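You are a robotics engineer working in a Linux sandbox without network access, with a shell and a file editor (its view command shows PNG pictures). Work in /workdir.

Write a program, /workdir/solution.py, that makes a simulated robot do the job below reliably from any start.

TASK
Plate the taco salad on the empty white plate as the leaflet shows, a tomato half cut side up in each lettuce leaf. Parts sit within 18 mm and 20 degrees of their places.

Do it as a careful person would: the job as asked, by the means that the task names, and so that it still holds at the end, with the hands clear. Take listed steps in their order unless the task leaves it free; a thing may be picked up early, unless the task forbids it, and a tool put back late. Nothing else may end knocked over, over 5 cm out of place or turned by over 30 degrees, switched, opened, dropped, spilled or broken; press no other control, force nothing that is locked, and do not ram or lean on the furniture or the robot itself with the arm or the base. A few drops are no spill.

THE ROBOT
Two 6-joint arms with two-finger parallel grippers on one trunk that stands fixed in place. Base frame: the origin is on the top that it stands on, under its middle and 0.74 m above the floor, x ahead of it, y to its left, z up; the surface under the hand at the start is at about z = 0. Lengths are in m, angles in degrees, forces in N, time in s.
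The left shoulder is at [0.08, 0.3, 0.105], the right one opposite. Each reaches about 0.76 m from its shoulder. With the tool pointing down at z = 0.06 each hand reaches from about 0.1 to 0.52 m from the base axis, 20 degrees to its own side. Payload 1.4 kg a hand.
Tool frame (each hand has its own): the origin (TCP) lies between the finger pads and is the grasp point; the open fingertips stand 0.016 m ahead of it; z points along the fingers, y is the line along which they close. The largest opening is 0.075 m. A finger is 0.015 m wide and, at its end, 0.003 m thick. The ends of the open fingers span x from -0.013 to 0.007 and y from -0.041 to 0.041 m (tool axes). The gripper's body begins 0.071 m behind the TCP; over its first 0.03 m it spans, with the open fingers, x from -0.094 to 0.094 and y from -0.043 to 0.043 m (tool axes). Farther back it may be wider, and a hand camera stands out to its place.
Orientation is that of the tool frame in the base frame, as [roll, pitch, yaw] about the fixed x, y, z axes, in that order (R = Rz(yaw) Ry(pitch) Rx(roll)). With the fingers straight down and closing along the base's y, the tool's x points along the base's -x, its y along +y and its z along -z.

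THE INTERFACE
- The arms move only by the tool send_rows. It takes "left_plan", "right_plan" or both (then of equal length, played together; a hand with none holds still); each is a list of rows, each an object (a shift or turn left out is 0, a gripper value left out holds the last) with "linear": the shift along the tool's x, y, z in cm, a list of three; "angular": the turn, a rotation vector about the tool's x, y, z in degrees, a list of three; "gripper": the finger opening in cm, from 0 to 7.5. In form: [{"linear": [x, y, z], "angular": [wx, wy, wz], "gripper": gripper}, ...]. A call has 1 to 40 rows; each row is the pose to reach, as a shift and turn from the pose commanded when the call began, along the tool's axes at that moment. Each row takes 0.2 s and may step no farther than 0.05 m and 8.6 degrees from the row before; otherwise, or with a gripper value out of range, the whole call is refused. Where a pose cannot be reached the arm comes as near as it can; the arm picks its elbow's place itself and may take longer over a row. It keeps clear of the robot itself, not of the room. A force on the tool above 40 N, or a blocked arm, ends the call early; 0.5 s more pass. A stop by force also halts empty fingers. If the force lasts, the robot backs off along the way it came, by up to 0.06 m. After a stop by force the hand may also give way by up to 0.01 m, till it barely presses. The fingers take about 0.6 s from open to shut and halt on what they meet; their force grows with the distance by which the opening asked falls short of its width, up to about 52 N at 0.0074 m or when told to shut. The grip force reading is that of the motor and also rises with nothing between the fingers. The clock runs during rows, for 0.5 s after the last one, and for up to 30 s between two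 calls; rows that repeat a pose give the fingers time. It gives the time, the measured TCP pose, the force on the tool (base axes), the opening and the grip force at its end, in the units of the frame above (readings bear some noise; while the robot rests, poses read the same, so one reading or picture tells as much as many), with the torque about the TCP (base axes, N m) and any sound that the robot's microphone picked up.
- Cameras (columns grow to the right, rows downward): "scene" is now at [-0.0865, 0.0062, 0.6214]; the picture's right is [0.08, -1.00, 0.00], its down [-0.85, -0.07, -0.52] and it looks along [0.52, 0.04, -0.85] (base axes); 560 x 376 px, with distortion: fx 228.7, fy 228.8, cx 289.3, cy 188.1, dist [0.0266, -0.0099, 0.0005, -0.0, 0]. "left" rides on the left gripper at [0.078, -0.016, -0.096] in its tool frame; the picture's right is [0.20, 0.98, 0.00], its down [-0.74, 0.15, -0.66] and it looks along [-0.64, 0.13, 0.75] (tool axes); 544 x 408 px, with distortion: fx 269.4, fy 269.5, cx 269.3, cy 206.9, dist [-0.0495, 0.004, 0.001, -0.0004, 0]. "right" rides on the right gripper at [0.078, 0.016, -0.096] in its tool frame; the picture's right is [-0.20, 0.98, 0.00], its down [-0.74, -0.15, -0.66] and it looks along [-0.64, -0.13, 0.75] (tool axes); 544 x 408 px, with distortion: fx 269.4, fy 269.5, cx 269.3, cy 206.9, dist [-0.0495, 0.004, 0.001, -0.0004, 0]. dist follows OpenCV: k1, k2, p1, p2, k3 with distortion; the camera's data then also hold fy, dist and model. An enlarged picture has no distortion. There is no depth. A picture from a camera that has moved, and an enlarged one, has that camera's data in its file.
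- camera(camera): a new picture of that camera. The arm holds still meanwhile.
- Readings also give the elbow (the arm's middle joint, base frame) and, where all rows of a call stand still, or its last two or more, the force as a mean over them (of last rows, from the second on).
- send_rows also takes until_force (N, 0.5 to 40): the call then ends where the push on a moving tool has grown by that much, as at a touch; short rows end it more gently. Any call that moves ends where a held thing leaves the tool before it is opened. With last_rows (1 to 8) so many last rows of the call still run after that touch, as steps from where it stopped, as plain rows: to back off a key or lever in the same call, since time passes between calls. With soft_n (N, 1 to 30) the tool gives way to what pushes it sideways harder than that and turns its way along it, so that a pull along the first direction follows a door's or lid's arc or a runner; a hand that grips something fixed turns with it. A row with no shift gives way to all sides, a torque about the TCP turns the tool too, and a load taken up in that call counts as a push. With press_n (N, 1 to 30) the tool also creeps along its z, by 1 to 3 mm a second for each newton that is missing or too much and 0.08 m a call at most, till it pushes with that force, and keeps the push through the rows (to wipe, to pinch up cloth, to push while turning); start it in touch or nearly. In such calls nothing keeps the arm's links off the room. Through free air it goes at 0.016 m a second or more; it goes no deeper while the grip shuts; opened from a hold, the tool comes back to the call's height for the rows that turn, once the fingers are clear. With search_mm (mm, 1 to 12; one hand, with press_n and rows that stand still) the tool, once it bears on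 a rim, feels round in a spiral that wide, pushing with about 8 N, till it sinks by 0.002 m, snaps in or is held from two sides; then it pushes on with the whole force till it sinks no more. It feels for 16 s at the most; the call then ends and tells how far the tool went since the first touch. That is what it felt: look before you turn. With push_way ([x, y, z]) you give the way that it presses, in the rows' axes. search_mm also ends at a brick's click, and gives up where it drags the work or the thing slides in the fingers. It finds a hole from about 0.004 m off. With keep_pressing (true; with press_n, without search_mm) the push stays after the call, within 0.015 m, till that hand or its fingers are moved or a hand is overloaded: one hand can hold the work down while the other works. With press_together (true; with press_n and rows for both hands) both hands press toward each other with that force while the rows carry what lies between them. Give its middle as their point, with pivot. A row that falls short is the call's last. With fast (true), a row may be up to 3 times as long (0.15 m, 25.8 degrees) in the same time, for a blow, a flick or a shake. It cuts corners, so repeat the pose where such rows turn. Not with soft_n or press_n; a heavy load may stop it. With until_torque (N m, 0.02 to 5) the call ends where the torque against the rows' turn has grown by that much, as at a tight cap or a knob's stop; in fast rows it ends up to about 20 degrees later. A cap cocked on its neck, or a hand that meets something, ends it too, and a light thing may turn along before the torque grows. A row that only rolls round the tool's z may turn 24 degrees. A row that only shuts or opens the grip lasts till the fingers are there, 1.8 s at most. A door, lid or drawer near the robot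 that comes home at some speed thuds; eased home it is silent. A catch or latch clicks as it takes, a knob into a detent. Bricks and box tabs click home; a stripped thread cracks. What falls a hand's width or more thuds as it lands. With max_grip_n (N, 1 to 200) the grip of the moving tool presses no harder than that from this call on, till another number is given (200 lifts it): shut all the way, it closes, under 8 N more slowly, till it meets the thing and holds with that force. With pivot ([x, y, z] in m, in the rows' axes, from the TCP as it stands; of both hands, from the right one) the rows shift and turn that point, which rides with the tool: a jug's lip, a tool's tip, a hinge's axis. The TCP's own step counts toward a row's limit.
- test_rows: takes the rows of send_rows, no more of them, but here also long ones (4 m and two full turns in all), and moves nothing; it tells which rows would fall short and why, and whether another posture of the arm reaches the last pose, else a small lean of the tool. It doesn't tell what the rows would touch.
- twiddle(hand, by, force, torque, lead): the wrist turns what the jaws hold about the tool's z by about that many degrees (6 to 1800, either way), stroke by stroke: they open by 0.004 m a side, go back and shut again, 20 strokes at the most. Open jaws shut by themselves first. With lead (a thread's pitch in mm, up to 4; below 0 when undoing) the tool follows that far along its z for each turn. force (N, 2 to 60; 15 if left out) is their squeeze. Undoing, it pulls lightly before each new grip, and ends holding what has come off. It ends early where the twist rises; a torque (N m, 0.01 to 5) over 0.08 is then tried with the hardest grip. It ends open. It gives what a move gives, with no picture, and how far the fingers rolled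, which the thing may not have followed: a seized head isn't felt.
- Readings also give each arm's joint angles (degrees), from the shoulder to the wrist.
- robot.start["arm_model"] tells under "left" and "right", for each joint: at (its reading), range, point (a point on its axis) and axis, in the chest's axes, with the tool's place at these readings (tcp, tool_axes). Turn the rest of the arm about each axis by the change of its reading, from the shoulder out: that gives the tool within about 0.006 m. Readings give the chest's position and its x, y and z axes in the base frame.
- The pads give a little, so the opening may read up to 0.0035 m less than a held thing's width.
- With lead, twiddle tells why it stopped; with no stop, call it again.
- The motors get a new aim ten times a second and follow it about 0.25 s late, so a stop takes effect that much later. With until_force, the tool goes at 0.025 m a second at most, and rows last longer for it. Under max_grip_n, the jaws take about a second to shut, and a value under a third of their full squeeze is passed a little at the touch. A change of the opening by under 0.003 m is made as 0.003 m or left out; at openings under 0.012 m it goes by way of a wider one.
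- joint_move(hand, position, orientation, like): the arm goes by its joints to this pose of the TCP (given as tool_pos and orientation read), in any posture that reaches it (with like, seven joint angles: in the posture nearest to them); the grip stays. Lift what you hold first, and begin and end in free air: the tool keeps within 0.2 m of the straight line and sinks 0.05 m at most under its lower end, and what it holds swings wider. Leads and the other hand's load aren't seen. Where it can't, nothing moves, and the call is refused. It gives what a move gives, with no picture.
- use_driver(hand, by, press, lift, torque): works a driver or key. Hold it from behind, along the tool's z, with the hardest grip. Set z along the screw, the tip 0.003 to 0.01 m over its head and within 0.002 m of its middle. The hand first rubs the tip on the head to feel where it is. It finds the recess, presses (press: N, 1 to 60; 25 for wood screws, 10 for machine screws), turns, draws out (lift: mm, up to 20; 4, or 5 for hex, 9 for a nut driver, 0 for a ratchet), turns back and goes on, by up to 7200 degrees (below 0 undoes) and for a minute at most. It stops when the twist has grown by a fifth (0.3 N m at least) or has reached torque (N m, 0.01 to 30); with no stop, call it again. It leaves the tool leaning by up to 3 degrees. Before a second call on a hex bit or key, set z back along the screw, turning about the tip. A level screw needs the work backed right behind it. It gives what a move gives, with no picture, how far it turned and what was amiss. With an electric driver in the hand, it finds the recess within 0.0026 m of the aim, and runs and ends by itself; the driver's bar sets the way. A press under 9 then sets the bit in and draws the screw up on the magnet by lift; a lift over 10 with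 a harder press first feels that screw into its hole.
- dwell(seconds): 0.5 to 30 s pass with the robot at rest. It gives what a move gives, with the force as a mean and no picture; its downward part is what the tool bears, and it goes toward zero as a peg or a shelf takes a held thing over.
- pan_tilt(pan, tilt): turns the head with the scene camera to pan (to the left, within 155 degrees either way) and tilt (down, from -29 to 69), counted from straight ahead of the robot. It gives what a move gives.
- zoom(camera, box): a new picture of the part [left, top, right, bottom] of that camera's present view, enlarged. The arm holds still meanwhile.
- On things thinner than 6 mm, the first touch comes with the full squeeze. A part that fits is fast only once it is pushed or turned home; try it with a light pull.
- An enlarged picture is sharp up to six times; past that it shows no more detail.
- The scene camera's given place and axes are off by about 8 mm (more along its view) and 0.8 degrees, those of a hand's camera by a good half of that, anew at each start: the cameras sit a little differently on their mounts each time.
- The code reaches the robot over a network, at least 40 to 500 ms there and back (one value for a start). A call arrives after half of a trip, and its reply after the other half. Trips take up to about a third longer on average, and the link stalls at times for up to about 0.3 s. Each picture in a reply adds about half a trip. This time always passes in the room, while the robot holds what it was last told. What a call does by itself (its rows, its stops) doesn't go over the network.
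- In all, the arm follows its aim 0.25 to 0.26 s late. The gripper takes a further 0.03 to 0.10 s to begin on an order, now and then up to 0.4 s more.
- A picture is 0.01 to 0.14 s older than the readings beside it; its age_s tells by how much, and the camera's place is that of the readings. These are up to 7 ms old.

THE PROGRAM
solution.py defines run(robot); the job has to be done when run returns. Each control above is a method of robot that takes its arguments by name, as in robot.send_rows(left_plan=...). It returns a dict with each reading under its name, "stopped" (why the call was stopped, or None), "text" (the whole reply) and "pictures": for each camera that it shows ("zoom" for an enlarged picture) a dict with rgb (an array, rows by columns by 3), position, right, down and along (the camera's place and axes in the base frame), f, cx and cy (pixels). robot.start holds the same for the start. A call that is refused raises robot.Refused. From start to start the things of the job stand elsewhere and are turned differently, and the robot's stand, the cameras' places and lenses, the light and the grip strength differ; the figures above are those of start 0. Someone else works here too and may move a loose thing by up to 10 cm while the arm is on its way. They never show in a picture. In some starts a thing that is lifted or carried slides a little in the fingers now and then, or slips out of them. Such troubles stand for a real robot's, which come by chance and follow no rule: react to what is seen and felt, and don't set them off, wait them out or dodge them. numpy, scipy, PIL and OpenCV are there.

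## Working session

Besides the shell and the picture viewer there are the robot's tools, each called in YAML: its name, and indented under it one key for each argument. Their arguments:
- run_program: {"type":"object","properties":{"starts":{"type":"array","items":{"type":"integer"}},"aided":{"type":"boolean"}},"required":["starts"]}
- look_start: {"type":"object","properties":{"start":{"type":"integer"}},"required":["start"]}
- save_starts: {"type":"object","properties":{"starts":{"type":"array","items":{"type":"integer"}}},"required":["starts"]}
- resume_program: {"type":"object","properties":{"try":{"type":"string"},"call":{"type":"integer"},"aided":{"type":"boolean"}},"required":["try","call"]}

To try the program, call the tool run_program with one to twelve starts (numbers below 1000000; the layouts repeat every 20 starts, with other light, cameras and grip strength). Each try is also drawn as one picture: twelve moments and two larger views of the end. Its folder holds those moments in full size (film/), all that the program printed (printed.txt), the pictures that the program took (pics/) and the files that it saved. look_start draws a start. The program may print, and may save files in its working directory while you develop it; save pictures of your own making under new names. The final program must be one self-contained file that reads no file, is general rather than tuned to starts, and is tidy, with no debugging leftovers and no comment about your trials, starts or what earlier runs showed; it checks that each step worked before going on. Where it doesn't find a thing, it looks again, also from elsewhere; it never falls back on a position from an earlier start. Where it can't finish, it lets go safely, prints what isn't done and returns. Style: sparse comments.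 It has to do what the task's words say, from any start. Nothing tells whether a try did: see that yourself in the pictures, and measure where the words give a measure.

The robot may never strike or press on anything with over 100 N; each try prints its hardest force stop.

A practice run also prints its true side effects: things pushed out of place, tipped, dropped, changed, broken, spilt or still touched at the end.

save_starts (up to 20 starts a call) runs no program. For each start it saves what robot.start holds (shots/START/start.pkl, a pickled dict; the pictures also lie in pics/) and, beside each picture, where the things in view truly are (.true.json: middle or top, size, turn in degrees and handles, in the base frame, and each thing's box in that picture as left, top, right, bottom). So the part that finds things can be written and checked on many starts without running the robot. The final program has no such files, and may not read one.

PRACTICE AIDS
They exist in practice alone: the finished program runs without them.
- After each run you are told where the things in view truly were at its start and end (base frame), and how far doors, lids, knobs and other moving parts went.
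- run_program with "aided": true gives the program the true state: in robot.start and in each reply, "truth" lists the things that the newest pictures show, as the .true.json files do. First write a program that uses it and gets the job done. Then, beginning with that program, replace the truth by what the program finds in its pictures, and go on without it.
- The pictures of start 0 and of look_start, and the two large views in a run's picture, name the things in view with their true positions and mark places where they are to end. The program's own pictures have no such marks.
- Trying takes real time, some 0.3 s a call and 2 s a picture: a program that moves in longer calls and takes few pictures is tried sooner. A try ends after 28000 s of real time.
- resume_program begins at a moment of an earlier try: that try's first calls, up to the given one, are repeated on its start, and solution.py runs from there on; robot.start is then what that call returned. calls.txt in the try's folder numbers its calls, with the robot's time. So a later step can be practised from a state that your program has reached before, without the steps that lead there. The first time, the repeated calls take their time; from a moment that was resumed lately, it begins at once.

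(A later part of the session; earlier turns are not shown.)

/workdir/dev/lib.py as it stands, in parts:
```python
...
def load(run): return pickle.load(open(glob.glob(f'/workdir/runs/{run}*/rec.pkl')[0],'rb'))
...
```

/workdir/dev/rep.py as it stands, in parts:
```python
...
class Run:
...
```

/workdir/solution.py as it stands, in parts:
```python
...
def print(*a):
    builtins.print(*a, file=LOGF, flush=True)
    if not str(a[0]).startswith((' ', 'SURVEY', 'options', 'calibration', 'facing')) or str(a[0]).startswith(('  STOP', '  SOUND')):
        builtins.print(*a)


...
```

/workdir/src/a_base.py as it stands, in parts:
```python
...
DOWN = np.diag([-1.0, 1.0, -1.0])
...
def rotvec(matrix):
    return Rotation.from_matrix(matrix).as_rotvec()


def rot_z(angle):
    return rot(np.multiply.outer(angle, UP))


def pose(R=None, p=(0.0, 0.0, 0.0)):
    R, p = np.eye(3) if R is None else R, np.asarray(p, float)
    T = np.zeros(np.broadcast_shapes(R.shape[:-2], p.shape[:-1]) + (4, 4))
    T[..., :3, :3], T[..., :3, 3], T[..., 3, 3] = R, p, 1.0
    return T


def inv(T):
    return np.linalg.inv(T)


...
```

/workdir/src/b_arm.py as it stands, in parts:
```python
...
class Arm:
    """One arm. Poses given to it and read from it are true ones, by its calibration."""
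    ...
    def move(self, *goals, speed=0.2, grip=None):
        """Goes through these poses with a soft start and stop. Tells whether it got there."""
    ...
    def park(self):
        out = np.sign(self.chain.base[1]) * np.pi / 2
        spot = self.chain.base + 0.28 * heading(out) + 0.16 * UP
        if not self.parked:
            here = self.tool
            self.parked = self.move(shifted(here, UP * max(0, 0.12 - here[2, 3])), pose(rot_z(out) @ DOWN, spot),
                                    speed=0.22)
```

```bash
cd /workdir && cat > dev/probe_main.py <<'E'

def run(robot):
    import time
    arms = [Arm(robot, s) for s in ('left', 'right')]
    for a in arms: a.park()
    arm = arms[1]
    arm.move(pose(rot_z(0.8) @ DOWN, [0.25, -0.1, 0.1]))
    def test(poses):
        steps = inv(arm.aim) @ np.array(poses)
        rows = [{'linear': (T[:3, 3] * 100).tolist(), 'angular': np.degrees(rotvec(T[:3, :3])).tolist()} for T in steps]
        t = time.time()
        r = robot.test_rows(right_plan=rows)
        print(round(time.time() - t, 2), {k: v for k, v in r.items() if k not in ('pictures',)})
    test([pose(rot_z(1.7) @ DOWN, [0.04, -0.15, z]) for z in (0.1, 0.08, 0.06, 0.04, 0.02)])
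    test([pose(rot_z(1.5) @ DOWN, [0.07, y, 0.03]) for y in (-0.12, -0.1, -0.08, -0.06, -0.04, -0.02, 0)])
    test([pose(rot_z(0.8) @ DOWN, [0.25, -0.1, 0.05])])
    test([pose(rot_z(0.2) @ DOWN, [x, -0.3, 0.02]) for x in (0.25, 0.22, 0.2, 0.18, 0.16, 0.14, 0.25)])
    r = robot.pan_tilt(pan=-10, tilt=69)
    robot.camera(camera='scene')
E
cat src/a_base.py src/b_arm.py src/c_vision.py dev/probe_main.py | grep -v '#D$' > solution.py
```

```text
(no output)
```

run_program:
  starts: [0]

```text
start 0: the program ran to its end; ended at 17 s after 9 calls; force stops 0; side effects: none; picture: runs/013_start0/film.png
truly, at the start (base frame, m): serving plate middle [0.356, -0.005, 0.012], turned -93.0 degrees; filled tortilla bowl middle [0.444, 0.346, 0.034], turned -146.0 degrees; salsa pot middle [0.308, 0.285, 0.022], turned 76.0 degrees; sour cream pot middle [0.167, 0.245, 0.015], turned -65.0 degrees; lettuce leaf middle [0.235, -0.225, 0.018], turned 86.0 degrees; vine tomato half middle [0.488, -0.391, 0.011], turned 99.0 degrees; lettuce leaf middle [0.3, -0.225, 0.018], turned -93.0 degrees; vine tomato half middle [0.413, -0.346, 0.015], turned 135.0 degrees; lettuce leaf middle [0.433, -0.24, 0.018], turned -96.0 degrees; vine tomato half middle [0.273, -0.417, 0.011], turned 110.0 degrees; lime wedge middle [0.311, -0.355, 0.019], turned -90.0 degrees; lime wedge middle [0.256, -0.355, 0.019], turned -84.0 degrees; prep board middle [0.352, 0.29, 0.004], turned -96.0 degrees; prep board middle [0.35, -0.295, 0.004], turned -90.0 degrees; checked tea towel middle [0.367, 0.535, 0.024], its own corners [[0.404, 0.484, 0.001], [0.246, 0.552, 0.001], [0.293, 0.468, 0.001], [0.553, 0.599, 0.001]], 17% lying open; plating leaflet middle [0.625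, 0.0, 0.133], turned -90.0 degrees
truly, at the end (base frame, m): serving plate middle [0.356, -0.005, 0.012], turned -93.0 degrees; filled tortilla bowl middle [0.444, 0.346, 0.034], turned -146.0 degrees; salsa pot middle [0.308, 0.285, 0.022], turned 76.0 degrees; sour cream pot middle [0.167, 0.245, 0.015], turned -65.0 degrees; lettuce leaf middle [0.235, -0.225, 0.018], turned 86.0 degrees; vine tomato half middle [0.488, -0.391, 0.011], turned 99.0 degrees; lettuce leaf middle [0.3, -0.225, 0.018], turned -93.0 degrees; vine tomato half middle [0.413, -0.346, 0.015], turned 135.0 degrees; lettuce leaf middle [0.433, -0.24, 0.018], turned -96.0 degrees; lime wedge middle [0.311, -0.355, 0.019], turned -90.0 degrees; lime wedge middle [0.256, -0.355, 0.019], turned -84.0 degrees; prep board middle [0.35, -0.295, 0.004], turned -90.0 degrees; checked tea towel middle [0.367, 0.535, 0.024], its own corners [[0.404, 0.484, 0.001], [0.246, 0.552, 0.001], [0.293, 0.468, 0.001], [0.553, 0.599, 0.001]], 17% lying open; plating leaflet middle [0.625, 0.0, 0.133], turned -90.0 degrees; prep board middle [0.352, 0.29, 0.004], turned -96.0 degrees
0.63 {'stopped': None, 'text': "right hand would fall short: row 4, 5 (row 4: the arm would meet the robot's body; short by 0.013 m and 0.0 degrees; no clear posture reaches the last pose from here; it does with the tool turned by [-12.0, 9.0, 0.0] degrees about the base axes)", 'right hand would fall short': "row 4, 5 (row 4: the arm would meet the robot's body; short by 0.013 m and 0.0 degrees; no clear posture reaches the last pose from here; it does with the tool turned by [-12.0, 9.0, 0.0] degrees about the base axes)"}
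0.33 {'stopped': None, 'text': "right hand would fall short: row 1, 2, 3, 4, 5, 6, 7 (row 1: the arm would meet the robot's body; short by 0.007 m and 2.0 degrees; no clear posture reaches the last pose from here)", 'right hand would fall short': "row 1, 2, 3, 4, 5, 6, 7 (row 1: the arm would meet the robot's body; short by 0.007 m and 2.0 degrees; no clear posture reaches the last pose from here)"}
0.36 {'stopped': None, 'text': 'every row is in reach', 'every row is in reach': ''}
0.39 {'stopped': None, 'text': "right hand would fall short: row 2, 3, 4, 5, 6, 7 (row 2: the arm would meet the robot's body; short by 0.006 m and 0.0 degrees; another posture of the arm reaches the last pose)", 'right hand would fall short': "row 2, 3, 4, 5, 6, 7 (row 2: the arm would meet the robot's body; short by 0.006 m and 0.0 degrees; another posture of the arm reaches the last pose)"}
```

```bash
cd /workdir && cat > dev/probe_main.py <<'E'

def run(robot):
    np.set_printoptions(precision=3, suppress=True)
    arms = [Arm(robot, s) if 0 else None for s in ('left', 'right')]
    print(robot.start.keys())
    print(robot.start['text'][:1500])
    def go(rows):
        r = robot.send_rows(left_plan=rows)
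        print([l for l in r['text'].split('\n') if not l.startswith(('right', 'left_t', 'left_c', 'left_g', 'head', 'chest', 'time'))])
    go([{'linear': [0, 0, -1]}, {'linear': [0, 0, -2]}, {'linear': [0, 0, -3]}])
    robot.camera(camera='scene')
    go([{'linear': [k, 0, 0]} for k in (1, 2, 3)])
    go([{'linear': [0, -k, 0]} for k in (1, 2, 3)])
    robot.camera(camera='scene')
E
cat src/a_base.py src/b_arm.py src/c_vision.py dev/probe_main.py | grep -v '#D$' > solution.py
```

```text
(no output)
```

resume_program:
  try: "012_start14"
  call: 303
  aided: true

```text
start 14: the program ran to its end; ended at 570 s after 5 calls; force stops 1, the hardest at 59 N; side effects: taco leaf1 broken; picture: runs/014_start14/film.png
truly, at the start (base frame, m): serving plate middle [0.39, 0.113, 0.012], turned -138.0 degrees; filled tortilla bowl middle [0.66, 0.354, 0.034], turned -158.0 degrees; salsa pot middle [0.406, 0.377, 0.015], turned 48.0 degrees; sour cream pot middle [0.537, 0.289, 0.022], turned -126.0 degrees; lettuce leaf middle [0.169, 0.037, 0.018], turned 164.0 degrees; vine tomato half middle [0.044, -0.144, 0.01], turned -50.0 degrees; lettuce leaf middle [0.194, -0.087, 0.018], turned 135.0 degrees; vine tomato half middle [0.201, -0.277, 0.01], turned -179.0 degrees; lettuce leaf middle [0.296, -0.136, 0.018], turned -23.0 degrees; vine tomato half middle [0.17, -0.134, 0.015], turned -135.0 degrees; lime wedge middle [0.11, -0.117, 0.019], turned -135.0 degrees; lime wedge middle [0.072, -0.078, 0.019], turned -129.0 degrees; prep board middle [0.606, 0.291, 0.004], turned -142.0 degrees; prep board middle [0.18, -0.103, 0.004], turned -135.0 degrees; plating leaflet middle [0.584, -0.093, 0.133], turned -135.0 degrees; checked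 tea towel middle [0.78, 0.472, 0.024], its own corners [[0.769, 0.411, 0.001], [0.706, 0.57, 0.001], [0.679, 0.478, 0.001], [0.956, 0.386, 0.001]], 17% lying open
truly, at the end (base frame, m): serving plate middle [0.359, 0.167, 0.012], turned -138.0 degrees; filled tortilla bowl middle [0.356, 0.165, 0.033], turned -136.0 degrees; salsa pot middle [0.406, 0.377, 0.015], turned 48.0 degrees; sour cream pot middle [0.537, 0.289, 0.022], turned -126.0 degrees; lettuce leaf middle [0.445, 0.2, 0.017], turned 111.0 degrees; lettuce leaf middle [0.423, 0.101, 0.017], turned 46.0 degrees; vine tomato half middle [0.421, 0.101, 0.017], turned -143.0 degrees; lettuce leaf middle [0.319, 0.08, 0.017], turned -25.0 degrees; vine tomato half middle [0.318, 0.084, 0.018], turned 98.0 degrees; lime wedge middle [0.11, -0.117, 0.019], turned -135.0 degrees; lime wedge middle [0.072, -0.078, 0.019], turned -129.0 degrees; prep board middle [0.18, -0.102, 0.004], turned -135.0 degrees; plating leaflet middle [0.584, -0.093, 0.133], turned -135.0 degrees
dict_keys(['stopped', 'text', 'time', 'left_tool_pos', 'left_orientation', 'left_contact_force', 'left_torque', 'left_gripper_width', 'left_grasp_force', 'left_joint angles', 'left_elbow', 'left hand out of reach, approached as far as the arm can', 'right_tool_pos', 'right_orientation', 'right_contact_force', 'right_torque', 'right_gripper_width', 'right_grasp_force', 'right_joint angles', 'right_elbow', "left joints allow a turn about the tool's z of", 'chest position', 'chest axes', 'head pan, tilt', 'stops so far', 'truth', 'pictures', 'arm_model'])
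time: 564.1
left_tool_pos: [0.0408, -0.1534, 0.0941]
left_orientation: [-168.0, 12.1, 76.1]
left_contact_force: [-0.3, 1.5, -0.3]
left_torque: [-0.02, 0.02, -0.01]
left_gripper_width: 0.0629
left_grasp_force: 0.1
left_joint angles: [88.5, 46.7, 0.0, 45.8, 79.0, 75.2, -15.6]
left_elbow: [0.0659, 0.088, 0.286]
left hand out of reach, approached as far as the arm can: row 1 (row 1: the arm would meet the other arm; short by 0.014 m and 0.0 degrees)
right_tool_pos: [0.3048, -0.389, 0.143]
right_orientation: [177.2, 7.7, 107.5]
right_contact_force: [-0.4, -0.4, -0.3]
right_torque: [-0.02, 0.03, 0.02]
right_gripper_width: 0.0745
right_grasp_force: 0.1
right_joint angles: [-24.6, -2.8, 0.0, 102.4, 73.1, 93.9, 47.4]
right_elbow: [0.0661, -0.303, 0.3689]
left joints allow a turn about the tool's z of: [100.0, 0.0]
chest position: [-0.0001, 0.0002, 0.1049]
chest axes: [[1.0, 0.0, 0.0], [0.0, 1.0, 0.0], [0.0, 0.0, 1.0]]
head pan, tilt: [8.0, 53.9]
stops so far: 7, the hardest at 59 N
['left_orientation: [-168.0, 12.2, 76.1]', 'left_joint angles: [88.5, 46.7, 0.0, 45.8, 79.0, 75.2, -15.6]', 'left_elbow: [0.0659, 0.088, 0.286]', 'left hand out of reach, approached as far as the arm can: row 1 (row 1: the arm would meet the other arm; short by 0.01 m and 0.0 degrees)', "left joints allow a turn about the tool's z of: [100.0, 0.0]", 'stops so far: 7, the hardest at 59 N']
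['left_orientation: [-168.0, 11.6, 76.2]', 'left_joint angles: [87.5, 37.8, 0.0, 63.2, 71.3, 75.2, -16.5]', 'left_elbow: [0.068, 0.118, 0.314]', "left joints allow a turn about the tool's z of: [100.0, -140.0]", 'stops so far: 7, the hardest at 59 N']
['left_orientation: [-167.6, 11.6, 76.1]', 'left_joint angles: [91.0, 35.0, 0.0, 66.4, 70.0, 75.4, -13.0]', 'left_elbow: [0.0569, 0.1291, 0.3211]', "left joints allow a turn about the tool's z of: [90.0, -130.0]", 'stops so far: 7, the hardest at 59 N']
```

```bash
cd /workdir && for r in runs/00[89]* runs/01[012]*; do echo $r; f=$r/log.txt; [ -f $f ] || f=$r/printed.txt; grep -E -A1 'hover|shut' $f | grep -E 'hover|shut' | awk '/hover/{k=$2} /shut/{printf "%s:%.1f/%s/o%s ", k,$2*1000,$3,$7} END{print ""}'; done; cd dev; python - <<'E'
from rep import *
R=Run('012_start14')
for n in range(143,166):
    name,k,r=R.calls[n-1]
    if name!='send_rows': print(n,name); continue
    side='left' if 'left_plan' in k else 'right'
    print(n,side[0],len(k[side+'_plan']),round(r['time'],1),np.array(r[side+'_tool_pos'])*1e3,r[side+'_gripper_width'],r[side+'_grasp_force'],k[side+'_plan'][0].get('gripper'),k.get('max_grip_n'), np.array(r[side+'_contact_force']))
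E
cat > /workdir/solution.py <<'E'
def run(robot):
    print(robot.start['text'])
E
```

```text
runs/008_start0
leaf:42.4/4.7/o leaf:42.0/9.1/o leaf:43.5/4.6/o tomato:27.9/4.1/o tomato:27.5/3.1/o leaf:43.7/4.3/o tomato:28.3/4.1/o tomato:27.7/7.4/o tomato:27.3/12.0/o leaf:41.6/12.8/o tomato:28.6/4.2/o leaf:41.2/6.2/o salsa:44.1/12.3/o 
runs/009_start1

runs/010_start0
bowl:4.4/14.4/o leaf:43.7/3.3/o leaf:40.1/4.8/o leaf:42.8/4.5/o leaf:43.7/3.6/o tomato:27.3/7.0/o tomato:27.7/6.6/o tomato:27.3/12.0/o tomato:27.5/6.6/o salsa:44.1/11.0/o salsa:44.1/8.1/o salsa:42.6/8.9/o sour:44.5/8.6/o tomato:0.0/10.4/o sour:44.1/10.9/o sour:42.8/10.4/o lime:40.9/6.2/o tomato:28.1/5.7/o tomato:27.5/11.2/o lime:41.4/2.9/o lime:40.5/5.5/o lime:41.8/3.8/o 
runs/011_start0
bowl:4.6/14.4/o27 leaf:43.9/3.7/o68 leaf:44.3/2.5/o59 leaf:41.8/8.1/o68 tomato:28.6/15.3/o53 tomato:28.1/2.4/o53 tomato:6.3/10.4/o53 tomato:13.7/2.5/o53 tomato:12.4/6.0/o45 salsa:44.1/8.4/o67 sour:44.9/4.9/o67 lime:40.1/2.6/o64 
runs/011_start1

runs/012_start1
bowl:5.6/11.3/o27 leaf:43.6/3.6/o68 leaf:42.8/3.3/o68 leaf:42.2/3.4/o68 leaf:44.2/3.1/o68 tomato:28.0/5.8/o53 tomato:27.8/6.1/o53 tomato:28.2/6.2/o53 sour:44.2/6.4/o67 salsa:45.0/6.6/o67 lime:39.6/11.9/o64 lime:40.8/4.4/o64 lime:40.2/7.2/o64 
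runs/012_start14
bowl:4.1/19.3/o27 bowl:4.6/11.4/o27 leaf:41.8/8.3/o68 leaf:43.5/3.4/o68 leaf:41.2/21.2/o61 tomato:29.0/2.6/o53 tomato:28.7/3.7/o53 lime:40.6/5.3/o64 
runs/012_start7
bowl:4.2/18.3/o27 leaf:41.7/8.2/o68 leaf:43.5/3.3/o68 leaf:42.6/3.1/o68 leaf:42.0/9.4/o68 leaf:41.1/3.6/o68 tomato:28.5/4.1/o53 tomato:27.9/6.6/o53 tomato:28.5/4.6/o53 tomato:27.6/7.9/o53 tomato:28.2/5.9/o53 tomato:27.9/7.7/o53 tomato:27.9/5.5/o53 sour:43.2/6.5/o67 salsa:42.9/9.5/o63 lime:41.7/3.5/o64 lime:40.5/5.7/o64 lime:41.4/2.9/o56 
143 zoom
144 l 25 263.3 [189.2 -92.1  92.3] 0.0745 0.0 7.5 None [ 0.1 -0.4  0.8]
145 zoom
146 l 4 265.8 [180.5 -94.7  67.3] 0.0615 0.0 6.051624734240686 None [-0.4 -2.1  0.2]
147 l 4 267.5 [182.6 -96.6  51.2] 0.0615 0.0 None None [-2.3  5.2 -1.3]
148 l 4 269.2 [184.8 -96.2  37.3] 0.0615 0.0 None None [-0.4  0.8  0.5]
149 l 1 272.0 [185.9 -94.7  33.6] 0.0412 21.2 0.0 4 [-1.   2.4 -1. ]
150 l 16 276.1 [424.7  87.3  59.1] 0.0394 7.2 None None [-3.9  2.5 -0.4]
151 camera
152 l 3 278.1 [424.8  91.7  51.6] 0.0394 6.9 None None [ 1.7 -1.2 -0.4]
153 l 3 279.6 [424.6  91.4  38.8] 0.0394 6.8 None None [ 0.8 -0.9  0.4]
154 l 4 281.3 [423.7  96.6  28.3] 0.0394 6.7 None None [ 0.6 -0.4  0.3]
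155 l 1 282.6 [422.5  97.1  29.1] 0.0484 0.2 4.84 None [-0.8  0.6  0.5]
156 l 5 284.6 [425.8  90.1  71.1] 0.0484 0.1 None None [ 0.1  0.1 -0.9]
157 l 3 286.0 [426.4  83.6  89.1] 0.0745 0.0 7.5 None [ 5.2 -2.8  0.4]
158 camera
159 l 34 294.3 [ 68.2 577.4 162.2] 0.0745 0.1 None None [-0.1 -2.5 -2.3]
160 camera
161 zoom
162 zoom
163 zoom
164 zoom
165 l 27 305.7 [ 159.9 -148.5   89.3] 0.0745 0.0 7.5 None [ 0.1 -1.9  0.9]
```

resume_program:
  try: "012_start14"
  call: 150
  aided: true

```text
start 14: the program ran to its end; ended at 276 s after 0 calls; force stops 0; side effects: taco leaf1 broken; taco leaf1 is still touched; picture: runs/015_start14/film.png
truly, at the start (base frame, m): serving plate middle [0.39, 0.113, 0.012], turned -138.0 degrees; filled tortilla bowl middle [0.66, 0.354, 0.034], turned -158.0 degrees; salsa pot middle [0.406, 0.377, 0.015], turned 48.0 degrees; sour cream pot middle [0.537, 0.289, 0.022], turned -126.0 degrees; lettuce leaf middle [0.169, 0.037, 0.018], turned 164.0 degrees; vine tomato half middle [0.044, -0.144, 0.01], turned -50.0 degrees; lettuce leaf middle [0.194, -0.087, 0.018], turned 135.0 degrees; vine tomato half middle [0.201, -0.277, 0.01], turned -179.0 degrees; lettuce leaf middle [0.296, -0.136, 0.018], turned -23.0 degrees; vine tomato half middle [0.17, -0.134, 0.015], turned -135.0 degrees; lime wedge middle [0.11, -0.117, 0.019], turned -135.0 degrees; lime wedge middle [0.072, -0.078, 0.019], turned -129.0 degrees; prep board middle [0.606, 0.291, 0.004], turned -142.0 degrees; prep board middle [0.18, -0.103, 0.004], turned -135.0 degrees; plating leaflet middle [0.584, -0.093, 0.133], turned -135.0 degrees; checked tea towel middle [0.78, 0.472, 0.024], its own corners [[0.769, 0.411, 0.001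], [0.706, 0.57, 0.001], [0.679, 0.478, 0.001], [0.956, 0.386, 0.001]], 17% lying open
truly, at the end (base frame, m): serving plate middle [0.359, 0.167, 0.012], turned -138.0 degrees; filled tortilla bowl middle [0.357, 0.163, 0.033], turned -137.0 degrees; salsa pot middle [0.406, 0.377, 0.015], turned 48.0 degrees; sour cream pot middle [0.537, 0.289, 0.022], turned -126.0 degrees; lettuce leaf middle [0.445, 0.2, 0.017], turned 111.0 degrees; vine tomato half middle [0.044, -0.144, 0.01], turned -50.0 degrees; lettuce leaf middle [0.425, 0.091, 0.051], turned 43.0 degrees; vine tomato half middle [0.201, -0.277, 0.01], turned -179.0 degrees; lettuce leaf middle [0.318, 0.079, 0.017], turned -24.0 degrees; vine tomato half middle [0.169, -0.143, 0.015], turned -137.0 degrees; lime wedge middle [0.11, -0.117, 0.019], turned -135.0 degrees; lime wedge middle [0.072, -0.079, 0.019], turned -129.0 degrees; plating leaflet middle [0.584, -0.093, 0.133], turned -135.0 degrees; prep board middle [0.606, 0.291, 0.004], turned -142.0 degrees; prep board middle [0.18, -0.103, 0.004], turned -135.0 degrees
time: 276.1
left_tool_pos: [0.4248, 0.0871, 0.0589]
left_orientation: [-173.0, 2.9, 44.1]
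left_contact_force: [-3.4, 2.4, -0.5]
left_torque: [0.0, 0.01, -0.01]
left_gripper_width: 0.0394
left_grasp_force: 6.6
left_joint angles: [35.5, 40.5, 0.0, 64.6, 82.3, 88.4, -100.7]
left_elbow: [0.2159, 0.189, 0.306]
right_tool_pos: [0.0654, -0.583, 0.1615]
right_orientation: [179.4, 2.0, 86.2]
right_contact_force: [-0.3, 0.2, -0.7]
right_torque: [-0.03, 0.02, 0.02]
right_gripper_width: 0.0751
right_grasp_force: 0.1
right_joint angles: [-89.8, 10.7, 0.0, 84.3, 83.0, 89.5, 4.0]
right_elbow: [0.0601, -0.369, 0.3639]
left joints allow a turn about the tool's z of: [10.0, -40.0]
chest position: [-0.0001, 0.0002, 0.1049]
chest axes: [[1.0, 0.0, 0.0], [0.0, 1.0, 0.0], [0.0, 0.0, 1.0]]
head pan, tilt: [8.0, 53.9]
stops so far: 6
```

```bash
cat > /workdir/solution.py <<'E'
def run(robot):
    def g(mm, **k):
        r = robot.send_rows(left_plan=[{'gripper': mm / 10}], **k)
        return r
    def show(mm, r): return f"{mm}:{r['left_gripper_width']*1e3:.1f}/{r['left_grasp_force']}"
    t = robot.start['time']
    for rep in range(3):
        out = []
        for mm in (46, 45, 44, 43, 42.5, 42, 41.5, 41):
            r = g(mm, max_grip_n=4); out.append(show(mm, r)); t0 = r['time']
            r = g(50); out.append(show('o', r))
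        print(' '.join(out), r['time'] - t0)
    out = []
    for rep in range(10):
        r = g(42, max_grip_n=4); out.append(show(42, r))
        r = robot.dwell(seconds=1); out.append(show('d', r))
        r = g(62)
    print(' '.join(out))
    r = robot.camera(camera='left')
    print([t for t in r['truth'] if 'leaf' in t['name']])
E
```

```text
(no output)
```

resume_program:
  try: "012_start14"
  call: 148
  aided: true

```text
start 14: the program ran to its end; ended at 383 s after 79 calls; force stops 0; side effects: taco leaf1 broken; picture: runs/016_start14/film.png
truly, at the start (base frame, m): serving plate middle [0.39, 0.113, 0.012], turned -138.0 degrees; filled tortilla bowl middle [0.66, 0.354, 0.034], turned -158.0 degrees; salsa pot middle [0.406, 0.377, 0.015], turned 48.0 degrees; sour cream pot middle [0.537, 0.289, 0.022], turned -126.0 degrees; lettuce leaf middle [0.169, 0.037, 0.018], turned 164.0 degrees; vine tomato half middle [0.044, -0.144, 0.01], turned -50.0 degrees; lettuce leaf middle [0.194, -0.087, 0.018], turned 135.0 degrees; vine tomato half middle [0.201, -0.277, 0.01], turned -179.0 degrees; lettuce leaf middle [0.296, -0.136, 0.018], turned -23.0 degrees; vine tomato half middle [0.17, -0.134, 0.015], turned -135.0 degrees; lime wedge middle [0.11, -0.117, 0.019], turned -135.0 degrees; lime wedge middle [0.072, -0.078, 0.019], turned -129.0 degrees; prep board middle [0.606, 0.291, 0.004], turned -142.0 degrees; prep board middle [0.18, -0.103, 0.004], turned -135.0 degrees; plating leaflet middle [0.584, -0.093, 0.133], turned -135.0 degrees; checked tea towel middle [0.78, 0.472, 0.024], its own corners [[0.769, 0.411, 0.001], [0.706, 0.57, 0.001], [0.679, 0.478, 0.001], [0.956, 0.386, 0.001]], 17% lying open
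truly, at the end (base frame, m): serving plate middle [0.359, 0.167, 0.012], turned -138.0 degrees; salsa pot middle [0.406, 0.377, 0.015], turned 48.0 degrees; sour cream pot middle [0.537, 0.289, 0.022], turned -126.0 degrees; vine tomato half middle [0.044, -0.145, 0.009], turned -50.0 degrees; lettuce leaf middle [0.193, -0.089, 0.018], turned 135.0 degrees; vine tomato half middle [0.201, -0.277, 0.01], turned -179.0 degrees; lettuce leaf middle [0.318, 0.079, 0.017], turned -24.0 degrees; vine tomato half middle [0.169, -0.143, 0.015], turned -137.0 degrees; lime wedge middle [0.11, -0.117, 0.019], turned -135.0 degrees; lime wedge middle [0.072, -0.079, 0.019], turned -129.0 degrees; prep board middle [0.18, -0.103, 0.004], turned -135.0 degrees; plating leaflet middle [0.584, -0.093, 0.133], turned -135.0 degrees
46:46.4/0.0 o:49.6/0.0 45:43.2/3.4 o:50.2/0.1 44:43.8/2.7 o:49.9/0.0 43:43.5/3.2 o:50.5/0.1 42.5:43.8/9.9 o:49.9/0.0 42:43.5/3.2 o:49.6/0.2 41.5:43.5/3.3 o:50.5/0.0 41:43.8/2.6 o:49.9/0.1 1.2000000000000455
46:45.8/0.0 o:49.9/0.0 45:44.1/1.9 o:50.2/0.0 44:42.6/5.5 o:49.6/0.1 43:42.3/12.2 o:49.9/0.1 42.5:42.9/0.0 o:49.9/0.0 42:40.9/0.1 o:49.9/0.0 41.5:40.0/0.6 o:49.9/0.0 41:40.3/0.1 o:50.2/0.1 1.3000000000000114
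46:46.1/0.0 o:50.2/0.0 45:46.1/0.1 o:50.2/0.1 44:44.1/0.1 o:50.2/0.0 43:41.2/0.0 o:50.2/0.0 42.5:41.2/0.0 o:50.2/0.1 42:41.5/0.0 o:49.6/0.0 41.5:42.6/0.1 o:49.6/0.0 41:40.6/0.1 o:49.6/0.0 1.3000000000000114
42:40.6/0.0 d:40.6/0.0 42:40.6/0.0 d:40.6/0.1 42:40.6/0.0 d:40.6/0.0 42:40.6/0.1 d:40.6/0.0 42:40.6/0.1 d:40.6/0.0 42:40.6/0.1 d:40.6/0.0 42:40.6/0.0 d:40.6/0.0 42:40.9/0.1 d:40.9/0.0 42:40.9/0.1 d:40.9/0.0 42:42.9/0.0 d:42.9/0.1
[{'name': 'lettuce leaf', 'centre': [0.445, 0.2, 0.017], 'size': [0.085, 0.046, 0.021], 'yaw': 111.0, 'tilt': 0, 'foot_top_z': [0.006, 0.027]}, {'name': 'lettuce leaf', 'centre': [0.193, -0.089, 0.018], 'size': [0.085, 0.046, 0.021], 'yaw': 135.0, 'tilt': 0, 'foot_top_z': [0.007, 0.028]}, {'name': 'lettuce leaf', 'centre': [0.318, 0.079, 0.017], 'size': [0.085, 0.046, 0.021], 'yaw': -24.0, 'tilt': 0, 'foot_top_z': [0.006, 0.027]}, {'name': 'plating leaflet', 'centre': [0.584, -0.093, 0.133], 'size': [0.42, 0.193, 0.265], 'yaw': -135.0, 'tilt': 0, 'foot_top_z': [0.0, 0.265]}]
```

```bash
cd /workdir; cat $(ls -d runs/* | tail -1)/printed.txt
```

```text
46:46.4/0.0 o:49.6/0.0 45:43.2/3.4 o:50.2/0.1 44:43.8/2.7 o:49.9/0.0 43:43.5/3.2 o:50.5/0.1 42.5:43.8/9.9 o:49.9/0.0 42:43.5/3.2 o:49.6/0.2 41.5:43.5/3.3 o:50.5/0.0 41:43.8/2.6 o:49.9/0.1 1.2000000000000455
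46:45.8/0.0 o:49.9/0.0 45:44.1/1.9 o:50.2/0.0 44:42.6/5.5 o:49.6/0.1 43:42.3/12.2 o:49.9/0.1 42.5:42.9/0.0 o:49.9/0.0 42:40.9/0.1 o:49.9/0.0 41.5:40.0/0.6 o:49.9/0.0 41:40.3/0.1 o:50.2/0.1 1.3000000000000114
46:46.1/0.0 o:50.2/0.0 45:46.1/0.1 o:50.2/0.1 44:44.1/0.1 o:50.2/0.0 43:41.2/0.0 o:50.2/0.0 42.5:41.2/0.0 o:50.2/0.1 42:41.5/0.0 o:49.6/0.0 41.5:42.6/0.1 o:49.6/0.0 41:40.6/0.1 o:49.6/0.0 1.3000000000000114
42:40.6/0.0 d:40.6/0.0 42:40.6/0.0 d:40.6/0.1 42:40.6/0.0 d:40.6/0.0 42:40.6/0.1 d:40.6/0.0 42:40.6/0.1 d:40.6/0.0 42:40.6/0.1 d:40.6/0.0 42:40.6/0.0 d:40.6/0.0 42:40.9/0.1 d:40.9/0.0 42:40.9/0.1 d:40.9/0.0 42:42.9/0.0 d:42.9/0.1
[{'name': 'lettuce leaf', 'centre': [0.445, 0.2, 0.017], 'size': [0.085, 0.046, 0.021], 'yaw': 111.0, 'tilt': 0, 'foot_top_z': [0.006, 0.027]}, {'name': 'lettuce leaf', 'centre': [0.193, -0.089, 0.018], 'size': [0.085, 0.046, 0.021], 'yaw': 135.0, 'tilt': 0, 'foot_top_z': [0.007, 0.028]}, {'name': 'lettuce leaf', 'centre': [0.318, 0.079, 0.017], 'size': [0.085, 0.046, 0.021], 'yaw': -24.0, 'tilt': 0, 'foot_top_z': [0.006, 0.027]}, {'name': 'plating leaflet', 'centre': [0.584, -0.093, 0.133], 'size': [0.42, 0.193, 0.265], 'yaw': -135.0, 'tilt': 0, 'foot_top_z': [0.0, 0.265]}]
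```

```bash
cat > /workdir/solution.py <<'E'
def run(robot):
    def g(mm, side='left', **k):
        return robot.send_rows(**{side + '_plan': [{'gripper': mm / 10}]}, **k)
    def show(mm, r, side='left'): return f"{mm}:{r[side + '_gripper_width']*1e3:.1f}/{r[side + '_grasp_force']}"
    for lim in (200, 4, 20):
      for back in (3.2, 6, 20):
        out = []
        for mm in (45, 44.3, 43.6, 43, 42.3, 41.6, 30.2, 29.4, 28.7):
            g(mm + back, 'right', max_grip_n=lim); r = g(mm, 'right'); out.append(f"{r['right_gripper_width']*1e3 - mm:.1f}")
        print(lim, back, ' '.join(out))
    for rep in range(4):
        out = []
        for mm in (45.5, 45, 44.5, 44, 43.5, 43):
            r = g(mm + 4, max_grip_n=200)
            r = g(mm); out.append(show(mm, r))
        print(' '.join(out))
    g(55)
E
```

```text
(no output)
```

resume_program:
  try: "012_start14"
  call: 148
  aided: true

```text
start 14: the program ran to its end; ended at 565 s after 211 calls; force stops 0; side effects: none; picture: runs/017_start14/film.png
truly, at the start (base frame, m): serving plate middle [0.39, 0.113, 0.012], turned -138.0 degrees; filled tortilla bowl middle [0.66, 0.354, 0.034], turned -158.0 degrees; salsa pot middle [0.406, 0.377, 0.015], turned 48.0 degrees; sour cream pot middle [0.537, 0.289, 0.022], turned -126.0 degrees; lettuce leaf middle [0.169, 0.037, 0.018], turned 164.0 degrees; vine tomato half middle [0.044, -0.144, 0.01], turned -50.0 degrees; lettuce leaf middle [0.194, -0.087, 0.018], turned 135.0 degrees; vine tomato half middle [0.201, -0.277, 0.01], turned -179.0 degrees; lettuce leaf middle [0.296, -0.136, 0.018], turned -23.0 degrees; vine tomato half middle [0.17, -0.134, 0.015], turned -135.0 degrees; lime wedge middle [0.11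, -0.117, 0.019], turned -135.0 degrees; lime wedge middle [0.072, -0.078, 0.019], turned -129.0 degrees; prep board middle [0.606, 0.291, 0.004], turned -142.0 degrees; prep board middle [0.18, -0.103, 0.004], turned -135.0 degrees; plating leaflet middle [0.584, -0.093, 0.133], turned -135.0 degrees; checked tea towel middle [0.78, 0.472, 0.024], its own corners [[0.769, 0.411, 0.001], [0.706, 0.57, 0.001], [0.679, 0.478, 0.001], [0.956, 0.386, 0.001]], 17% lying open
truly, at the end (base frame, m): serving plate middle [0.359, 0.167, 0.012], turned -138.0 degrees; salsa pot middle [0.406, 0.377, 0.015], turned 48.0 degrees; sour cream pot middle [0.537, 0.289, 0.022], turned -126.0 degrees; vine tomato half middle [0.044, -0.145, 0.009], turned -50.0 degrees; lettuce leaf middle [0.193, -0.089, 0.018], turned 135.0 degrees; vine tomato half middle [0.201, -0.277, 0.01], turned -179.0 degrees; lettuce leaf middle [0.318, 0.079, 0.017], turned -24.0 degrees; vine tomato half middle [0.169, -0.143, 0.015], turned -137.0 degrees; lime wedge middle [0.11, -0.117, 0.019], turned -135.0 degrees; lime wedge middle [0.072, -0.079, 0.019], turned -129.0 degrees; prep board middle [0.18, -0.103, 0.004], turned -135.0 degrees; plating leaflet middle [0.584, -0.093, 0.133], turned -135.0 degrees
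200 3.2 -0.1 -0.2 0.5 -0.1 -0.3 0.4 -0.3 -0.4 0.3
200 6 -0.1 -0.2 0.5 -0.1 -0.3 0.4 -0.3 -0.4 0.3
200 20 -0.1 -0.2 0.5 -0.1 -0.3 0.4 -0.3 -0.4 0.3
4 3.2 -0.9 -0.2 0.5 1.1 -2.3 0.4 0.8 0.5 0.3
4 6 -0.9 -0.2 0.8 -0.7 -1.1 -0.1 0.2 -1.0 -0.3
4 20 -0.6 1.2 -1.3 -1.5 -0.8 -1.3 1.1 -1.0 0.6
20 3.2 0.5 0.1 -0.1 0.5 0.0 -0.1 -0.9 -0.1 -0.3
20 6 -0.3 -0.2 0.5 0.2 -0.3 0.4 0.0 -0.1 -0.3
20 20 -0.3 1.5 2.2 1.7 1.5 2.2 1.7 -0.7 2.0
45.5:45.8/0.8 45:44.7/1.2 44.5:43.2/4.6 44:42.9/5.1 43.5:42.9/5.1 43:43.5/3.3
45.5:45.8/0.7 45:44.9/0.9 44.5:43.2/4.8 44:43.2/4.5 43.5:43.8/3.2 43:43.5/3.8
45.5:45.5/1.3 45:44.7/1.1 44.5:43.2/4.3 44:43.2/4.9 43.5:43.8/3.0 43:43.5/3.8
45.5:45.5/0.2 45:44.7/0.9 44.5:43.2/4.6 44:42.9/4.9 43.5:43.8/3.3 43:43.5/4.3
```

```bash
cd /workdir; cat $(ls -d runs/* | tail -1)/printed.txt
```

```text
200 3.2 -0.1 -0.2 0.5 -0.1 -0.3 0.4 -0.3 -0.4 0.3
200 6 -0.1 -0.2 0.5 -0.1 -0.3 0.4 -0.3 -0.4 0.3
200 20 -0.1 -0.2 0.5 -0.1 -0.3 0.4 -0.3 -0.4 0.3
4 3.2 -0.9 -0.2 0.5 1.1 -2.3 0.4 0.8 0.5 0.3
4 6 -0.9 -0.2 0.8 -0.7 -1.1 -0.1 0.2 -1.0 -0.3
4 20 -0.6 1.2 -1.3 -1.5 -0.8 -1.3 1.1 -1.0 0.6
20 3.2 0.5 0.1 -0.1 0.5 0.0 -0.1 -0.9 -0.1 -0.3
20 6 -0.3 -0.2 0.5 0.2 -0.3 0.4 0.0 -0.1 -0.3
20 20 -0.3 1.5 2.2 1.7 1.5 2.2 1.7 -0.7 2.0
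45.5:45.8/0.8 45:44.7/1.2 44.5:43.2/4.6 44:42.9/5.1 43.5:42.9/5.1 43:43.5/3.3
45.5:45.8/0.7 45:44.9/0.9 44.5:43.2/4.8 44:43.2/4.5 43.5:43.8/3.2 43:43.5/3.8
45.5:45.5/1.3 45:44.7/1.1 44.5:43.2/4.3 44:43.2/4.9 43.5:43.8/3.0 43:43.5/3.8
45.5:45.5/0.2 45:44.7/0.9 44.5:43.2/4.6 44:42.9/4.9 43.5:43.8/3.3 43:43.5/4.3
```

```bash
cat > /workdir/solution.py <<'E'
def run(robot):
    def g(mm, side='left', **k):
        return robot.send_rows(**{side + '_plan': [{'gripper': mm / 10}]}, **k)
    def show(mm, r, side='left'): return f"{mm}:{r[side + '_gripper_width']*1e3:.1f}/{r[side + '_grasp_force']}"
    out = []
    for rep in range(8):
        g(66, max_grip_n=200); out.append(show(43, g(43)))
    print(' '.join(out))
    for mm in (42.5, 42, 41.5, 41, 40.5, 40, 39.5, 39, 38.5, 38):
        out = []
        for rep in range(3):
            g(mm + 5); out.append(show(mm, g(mm)))
        g(50); out.append(show(43, g(43)))
        print(' '.join(out))
    g(55)
E
cd /workdir/dev; python - <<'E'
from rep import *
for run in ('012_start1','012_start14'):
  R=Run(run+'/../'+run) if 0 else None
  calls=pickle.load(open(f'/workdir/runs/{run}/calls.pkl','rb'))[1]
  print(run,[(n+1,list(k)[0][0],k['max_grip_n'],r[list(k)[0][:-5]+'_gripper_width']) for n,(name,k,r) in enumerate(calls) if 'max_grip_n' in k])
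E
```

```text
012_start1 [(41, 'l', 12, 0.0056), (63, 'r', 4, 0.0436), (85, 'l', 4, 0.0428), (106, 'r', 4, 0.0422), (127, 'l', 4, 0.0442), (148, 'r', 4, 0.028), (170, 'r', 4, 0.0278), (191, 'r', 4, 0.0282), (211, 'l', 8, 0.0442), (231, 'l', 8, 0.045), (251, 'r', 4, 0.0396), (270, 'r', 4, 0.0408), (288, 'l', 4, 0.0402)]
012_start14 [(58, 'l', 12, 0.0041), (81, 'l', 12, 0.0046), (104, 'l', 4, 0.0418), (127, 'l', 4, 0.0435), (149, 'l', 4, 0.0412), (171, 'l', 4, 0.029), (281, 'r', 4, 0.0287), (944, 'r', 4, 0.0406)]
```

resume_program:
  try: "012_start14"
  call: 148
  aided: true

```text
start 14: the program ran to its end; ended at 400 s after 97 calls; force stops 0; side effects: taco leaf1 broken; picture: runs/018_start14/film.png
truly, at the start (base frame, m): serving plate middle [0.39, 0.113, 0.012], turned -138.0 degrees; filled tortilla bowl middle [0.66, 0.354, 0.034], turned -158.0 degrees; salsa pot middle [0.406, 0.377, 0.015], turned 48.0 degrees; sour cream pot middle [0.537, 0.289, 0.022], turned -126.0 degrees; lettuce leaf middle [0.169, 0.037, 0.018], turned 164.0 degrees; vine tomato half middle [0.044, -0.144, 0.01], turned -50.0 degrees; lettuce leaf middle [0.194, -0.087, 0.018], turned 135.0 degrees; vine tomato half middle [0.201, -0.277, 0.01], turned -179.0 degrees; lettuce leaf middle [0.296, -0.136, 0.018], turned -23.0 degrees; vine tomato half middle [0.17, -0.134, 0.015], turned -135.0 degrees; lime wedge middle [0.11, -0.117, 0.019], turned -135.0 degrees; lime wedge middle [0.072, -0.078, 0.019], turned -129.0 degrees; prep board middle [0.606, 0.291, 0.004], turned -142.0 degrees; prep board middle [0.18, -0.103, 0.004], turned -135.0 degrees; plating leaflet middle [0.584, -0.093, 0.133], turned -135.0 degrees; checked tea towel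 middle [0.78, 0.472, 0.024], its own corners [[0.769, 0.411, 0.001], [0.706, 0.57, 0.001], [0.679, 0.478, 0.001], [0.956, 0.386, 0.001]], 17% lying open
truly, at the end (base frame, m): serving plate middle [0.359, 0.167, 0.012], turned -138.0 degrees; salsa pot middle [0.406, 0.377, 0.015], turned 48.0 degrees; sour cream pot middle [0.537, 0.289, 0.022], turned -126.0 degrees; vine tomato half middle [0.044, -0.145, 0.009], turned -50.0 degrees; lettuce leaf middle [0.192, -0.089, 0.017], turned 134.0 degrees; vine tomato half middle [0.201, -0.277, 0.01], turned -179.0 degrees; lettuce leaf middle [0.318, 0.079, 0.017], turned -24.0 degrees; vine tomato half middle [0.169, -0.145, 0.015], turned -136.0 degrees; lime wedge middle [0.11, -0.117, 0.019], turned -135.0 degrees; lime wedge middle [0.072, -0.079, 0.019], turned -129.0 degrees; prep board middle [0.18, -0.103, 0.004], turned -135.0 degrees; plating leaflet middle [0.584, -0.093, 0.133], turned -135.0 degrees
43:43.2/4.4 43:42.6/6.4 43:43.5/3.8 43:43.2/5.6 43:41.8/11.3 43:43.5/3.7 43:43.2/4.3 43:42.6/5.4
42.5:42.0/0.2 42.5:42.0/0.0 42.5:42.0/0.0 43:43.2/0.1
42:42.0/0.1 42:42.0/0.0 42:42.0/0.1 43:43.2/0.1
41.5:41.2/0.0 41.5:41.2/0.1 41.5:41.2/0.0 43:43.2/0.0
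41:41.2/0.2 41:41.2/0.0 41:41.2/0.1 43:43.2/0.0
40.5:40.3/0.4 40.5:40.3/0.4 40.5:40.3/0.0 43:43.2/0.0
40:40.3/0.1 40:40.3/0.0 40:40.3/0.1 43:43.2/0.1
39.5:39.4/1.2 39.5:39.7/0.7 39.5:39.7/0.5 43:42.9/0.0
39:39.1/2.3 39:39.1/0.1 39:39.1/0.1 43:43.2/0.1
38.5:38.3/0.0 38.5:38.3/0.0 38.5:38.3/0.1 43:43.2/0.0
38:38.3/0.1 38:38.3/0.1 38:38.3/0.1 43:43.2/0.1
```

```bash
cat > /workdir/solution.py <<'E'
def run(robot):
    def g(mm, side='left', **k):
        return robot.send_rows(**{side + '_plan': [{'gripper': mm / 10}]}, **k)
    def show(mm, r, side='left'): return f"{r[side + '_gripper_width']*1e3:.1f}/{r[side + '_grasp_force']}"
    g(55, max_grip_n=200)
    for mm in (46, 45.2, 44.8, 44.2, 43.7, 43.2, 42.8, 42.4, 42, 41.5, 41, 40.5, 40, 39):
        out = []
        for rep in range(8):
            g(max(mm + 3.5, 47.5)); out.append(show(mm, g(mm)))
        print(mm, ' '.join(out))
    g(55)
E
```

```text
(no output)
```

resume_program:
  try: "012_start14"
  call: 148
  aided: true

```text
start 14: the program ran to its end; ended at 560 s after 226 calls; force stops 0; side effects: taco leaf1 broken; picture: runs/019_start14/film.png
truly, at the start (base frame, m): serving plate middle [0.39, 0.113, 0.012], turned -138.0 degrees; filled tortilla bowl middle [0.66, 0.354, 0.034], turned -158.0 degrees; salsa pot middle [0.406, 0.377, 0.015], turned 48.0 degrees; sour cream pot middle [0.537, 0.289, 0.022], turned -126.0 degrees; lettuce leaf middle [0.169, 0.037, 0.018], turned 164.0 degrees; vine tomato half middle [0.044, -0.144, 0.01], turned -50.0 degrees; lettuce leaf middle [0.194, -0.087, 0.018], turned 135.0 degrees; vine tomato half middle [0.201, -0.277, 0.01], turned -179.0 degrees; lettuce leaf middle [0.296, -0.136, 0.018], turned -23.0 degrees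; vine tomato half middle [0.17, -0.134, 0.015], turned -135.0 degrees; lime wedge middle [0.11, -0.117, 0.019], turned -135.0 degrees; lime wedge middle [0.072, -0.078, 0.019], turned -129.0 degrees; prep board middle [0.606, 0.291, 0.004], turned -142.0 degrees; prep board middle [0.18, -0.103, 0.004], turned -135.0 degrees; plating leaflet middle [0.584, -0.093, 0.133], turned -135.0 degrees; checked tea towel middle [0.78, 0.472, 0.024], its own corners [[0.769, 0.411, 0.001], [0.706, 0.57, 0.001], [0.679, 0.478, 0.001], [0.956, 0.386, 0.001]], 17% lying open
truly, at the end (base frame, m): serving plate middle [0.359, 0.167, 0.012], turned -138.0 degrees; salsa pot middle [0.406, 0.377, 0.015], turned 48.0 degrees; sour cream pot middle [0.537, 0.289, 0.022], turned -126.0 degrees; vine tomato half middle [0.044, -0.145, 0.009], turned -50.0 degrees; lettuce leaf middle [0.193, -0.09, 0.017], turned 135.0 degrees; vine tomato half middle [0.201, -0.277, 0.01], turned -179.0 degrees; lettuce leaf middle [0.318, 0.079, 0.017], turned -24.0 degrees; vine tomato half middle [0.169, -0.143, 0.015], turned -136.0 degrees; lime wedge middle [0.11, -0.117, 0.019], turned -135.0 degrees; lime wedge middle [0.072, -0.079, 0.019], turned -129.0 degrees; prep board middle [0.18, -0.103, 0.004], turned -135.0 degrees; plating leaflet middle [0.584, -0.093, 0.133], turned -135.0 degrees
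46 45.5/0.5 45.8/0.1 45.8/0.6 45.8/0.1 45.8/0.1 45.8/0.1 45.8/0.0 45.8/0.0
45.2 45.2/1.4 45.2/0.7 45.2/0.5 45.5/0.8 45.5/0.4 45.5/0.2 45.8/0.4 46.4/0.1
44.8 44.7/1.2 44.9/1.2 43.2/4.0 43.2/3.7 43.2/4.1 44.7/1.8 44.7/1.2 44.9/1.2
44.2 44.4/1.8 42.9/5.3 44.4/1.8 43.2/4.9 44.4/1.8 43.2/4.7 44.4/1.7 43.2/4.1
43.7 43.2/4.0 43.8/2.9 42.6/6.1 44.1/2.7 43.2/4.4 42.9/5.0 42.9/5.6 42.9/5.6
43.2 43.5/3.4 42.6/6.2 43.5/4.3 43.2/5.3 43.8/3.7 43.5/3.8 42.9/4.9 43.5/3.2
42.8 43.5/3.9 43.2/4.5 43.2/5.2 42.9/6.8 43.5/3.9 43.5/5.0 43.2/5.0 43.2/4.8
42.4 42.9/5.1 42.9/5.6 42.9/5.4 42.9/5.0 42.9/5.4 42.9/5.0 42.9/5.8 42.9/5.3
42 42.9/5.5 42.9/5.9 42.9/5.9 42.9/4.9 42.9/5.9 42.9/5.6 42.9/5.5 42.9/5.8
41.5 42.3/7.8 42.6/6.9 42.6/6.1 42.0/5.9 41.8/4.8 41.8/5.6 41.8/6.5 41.5/7.1
41 41.2/7.6 41.2/7.6 41.2/7.9 41.5/7.9 41.5/7.6 40.6/0.1 40.6/0.0 40.6/0.1
40.5 40.6/0.0 40.6/0.0 40.6/0.0 40.6/0.0 40.6/0.0 40.6/0.0 40.6/0.0 40.6/0.0
40 39.4/0.1 39.4/0.1 39.4/0.0 39.4/0.1 39.4/0.2 39.4/0.0 39.4/0.0 39.4/0.0
39 38.6/0.6 38.9/1.2 38.9/0.3 38.9/0.9 38.9/0.2 39.1/0.4 39.1/0.1 39.1/0.1
```

```bash
cat > /workdir/solution.py <<'E'
def run(robot):
    s = robot.start
    side = min(('left', 'right'), key=lambda k: s[k + '_tool_pos'][2])
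    w = s[side + '_gripper_width'] * 1e3
    first = 8.5 if w < 35 else 31.5 if w < 57 else 46.5
    def g(mm, **k):
        return robot.send_rows(**{side + '_plan': [{'gripper': max(mm, 0) / 10}]}, **k)
    def show(mm, r): return f"{r[side + '_gripper_width']*1e3:.1f}/{r[side + '_grasp_force']}"
    g(w, max_grip_n=200)
    print(side, w)
    for k in range(8):
        mm = first - 1.2 * k
        out = []
        for rep in range(3):
            g(mm + 3.6); out.append(show(mm, g(mm)))
        print(round(mm, 1), ' '.join(out))
    g(w)
E
```

```text
(no output)
```

resume_program:
  try: "012_start14"
  call: 57
  aided: true

```text
start 14: the program ran to its end; ended at 180 s after 50 calls; force stops 0; side effects: taco shell broken; picture: runs/020_start14/film.png
truly, at the start (base frame, m): serving plate middle [0.39, 0.113, 0.012], turned -138.0 degrees; filled tortilla bowl middle [0.66, 0.354, 0.034], turned -158.0 degrees; salsa pot middle [0.406, 0.377, 0.015], turned 48.0 degrees; sour cream pot middle [0.537, 0.289, 0.022], turned -126.0 degrees; lettuce leaf middle [0.169, 0.037, 0.018], turned 164.0 degrees; vine tomato half middle [0.044, -0.144, 0.01], turned -50.0 degrees; lettuce leaf middle [0.194, -0.087, 0.018], turned 135.0 degrees; vine tomato half middle [0.201, -0.277, 0.01], turned -179.0 degrees; lettuce leaf middle [0.296, -0.136, 0.018], turned -23.0 degrees; vine tomato half middle [0.17, -0.134, 0.015], turned -135.0 degrees; lime wedge middle [0.11, -0.117, 0.019], turned -135.0 degrees; lime wedge middle [0.072, -0.078, 0.019], turned -129.0 degrees; prep board middle [0.606, 0.291, 0.004], turned -142.0 degrees; prep board middle [0.18, -0.103, 0.004], turned -135.0 degrees; plating leaflet middle [0.584,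 -0.093, 0.133], turned -135.0 degrees; checked tea towel middle [0.78, 0.472, 0.024], its own corners [[0.769, 0.411, 0.001], [0.706, 0.57, 0.001], [0.679, 0.478, 0.001], [0.956, 0.386, 0.001]], 17% lying open
truly, at the end (base frame, m): serving plate middle [0.358, 0.167, 0.012], turned -138.0 degrees; filled tortilla bowl middle [0.661, 0.354, 0.038], turned -156.0 degrees; salsa pot middle [0.406, 0.377, 0.015], turned 48.0 degrees; sour cream pot middle [0.538, 0.289, 0.022], turned -126.0 degrees; lettuce leaf middle [0.169, 0.037, 0.018], turned 164.0 degrees; vine tomato half middle [0.044, -0.144, 0.01], turned -50.0 degrees; lettuce leaf middle [0.194, -0.087, 0.018], turned 135.0 degrees; vine tomato half middle [0.201, -0.277, 0.01], turned -179.0 degrees; lettuce leaf middle [0.296, -0.136, 0.018], turned -23.0 degrees; vine tomato half middle [0.17, -0.134, 0.015], turned -135.0 degrees; lime wedge middle [0.11, -0.117, 0.019], turned -135.0 degrees; lime wedge middle [0.072, -0.078, 0.019], turned -129.0 degrees; prep board middle [0.606, 0.291, 0.004], turned -142.0 degrees; checked tea towel middle [0.78, 0.472, 0.024], its own corners [[0.769, 0.411, 0.001], [0.706, 0.57, 0.001], [0.679, 0.478, 0.001], [0.956, 0.386, 0.001]], 17% lying open; prep board middle [0.18, -0.103, 0.004], turned -135.0 degrees; plating leaflet middle [0.584, -0.093, 0.133], turned -135.0 degrees
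left 27.3
8.5 8.4/0.1 8.7/0.0 8.7/0.2
7.3 7.5/0.6 6.7/0.2 7.5/0.0
6.1 5.8/0.0 5.8/0.3 7.0/0.0
4.9 5.8/0.1 5.2/6.4 5.2/3.6
3.7 4.1/53.7 4.3/4.7 4.3/7.7
2.5 3.8/11.4 3.8/53.7 3.8/13.0
1.3 2.9/54.7 2.6/54.9 2.3/54.8
0.1 2.3/55.1 2.3/55.2 2.3/55.0
```

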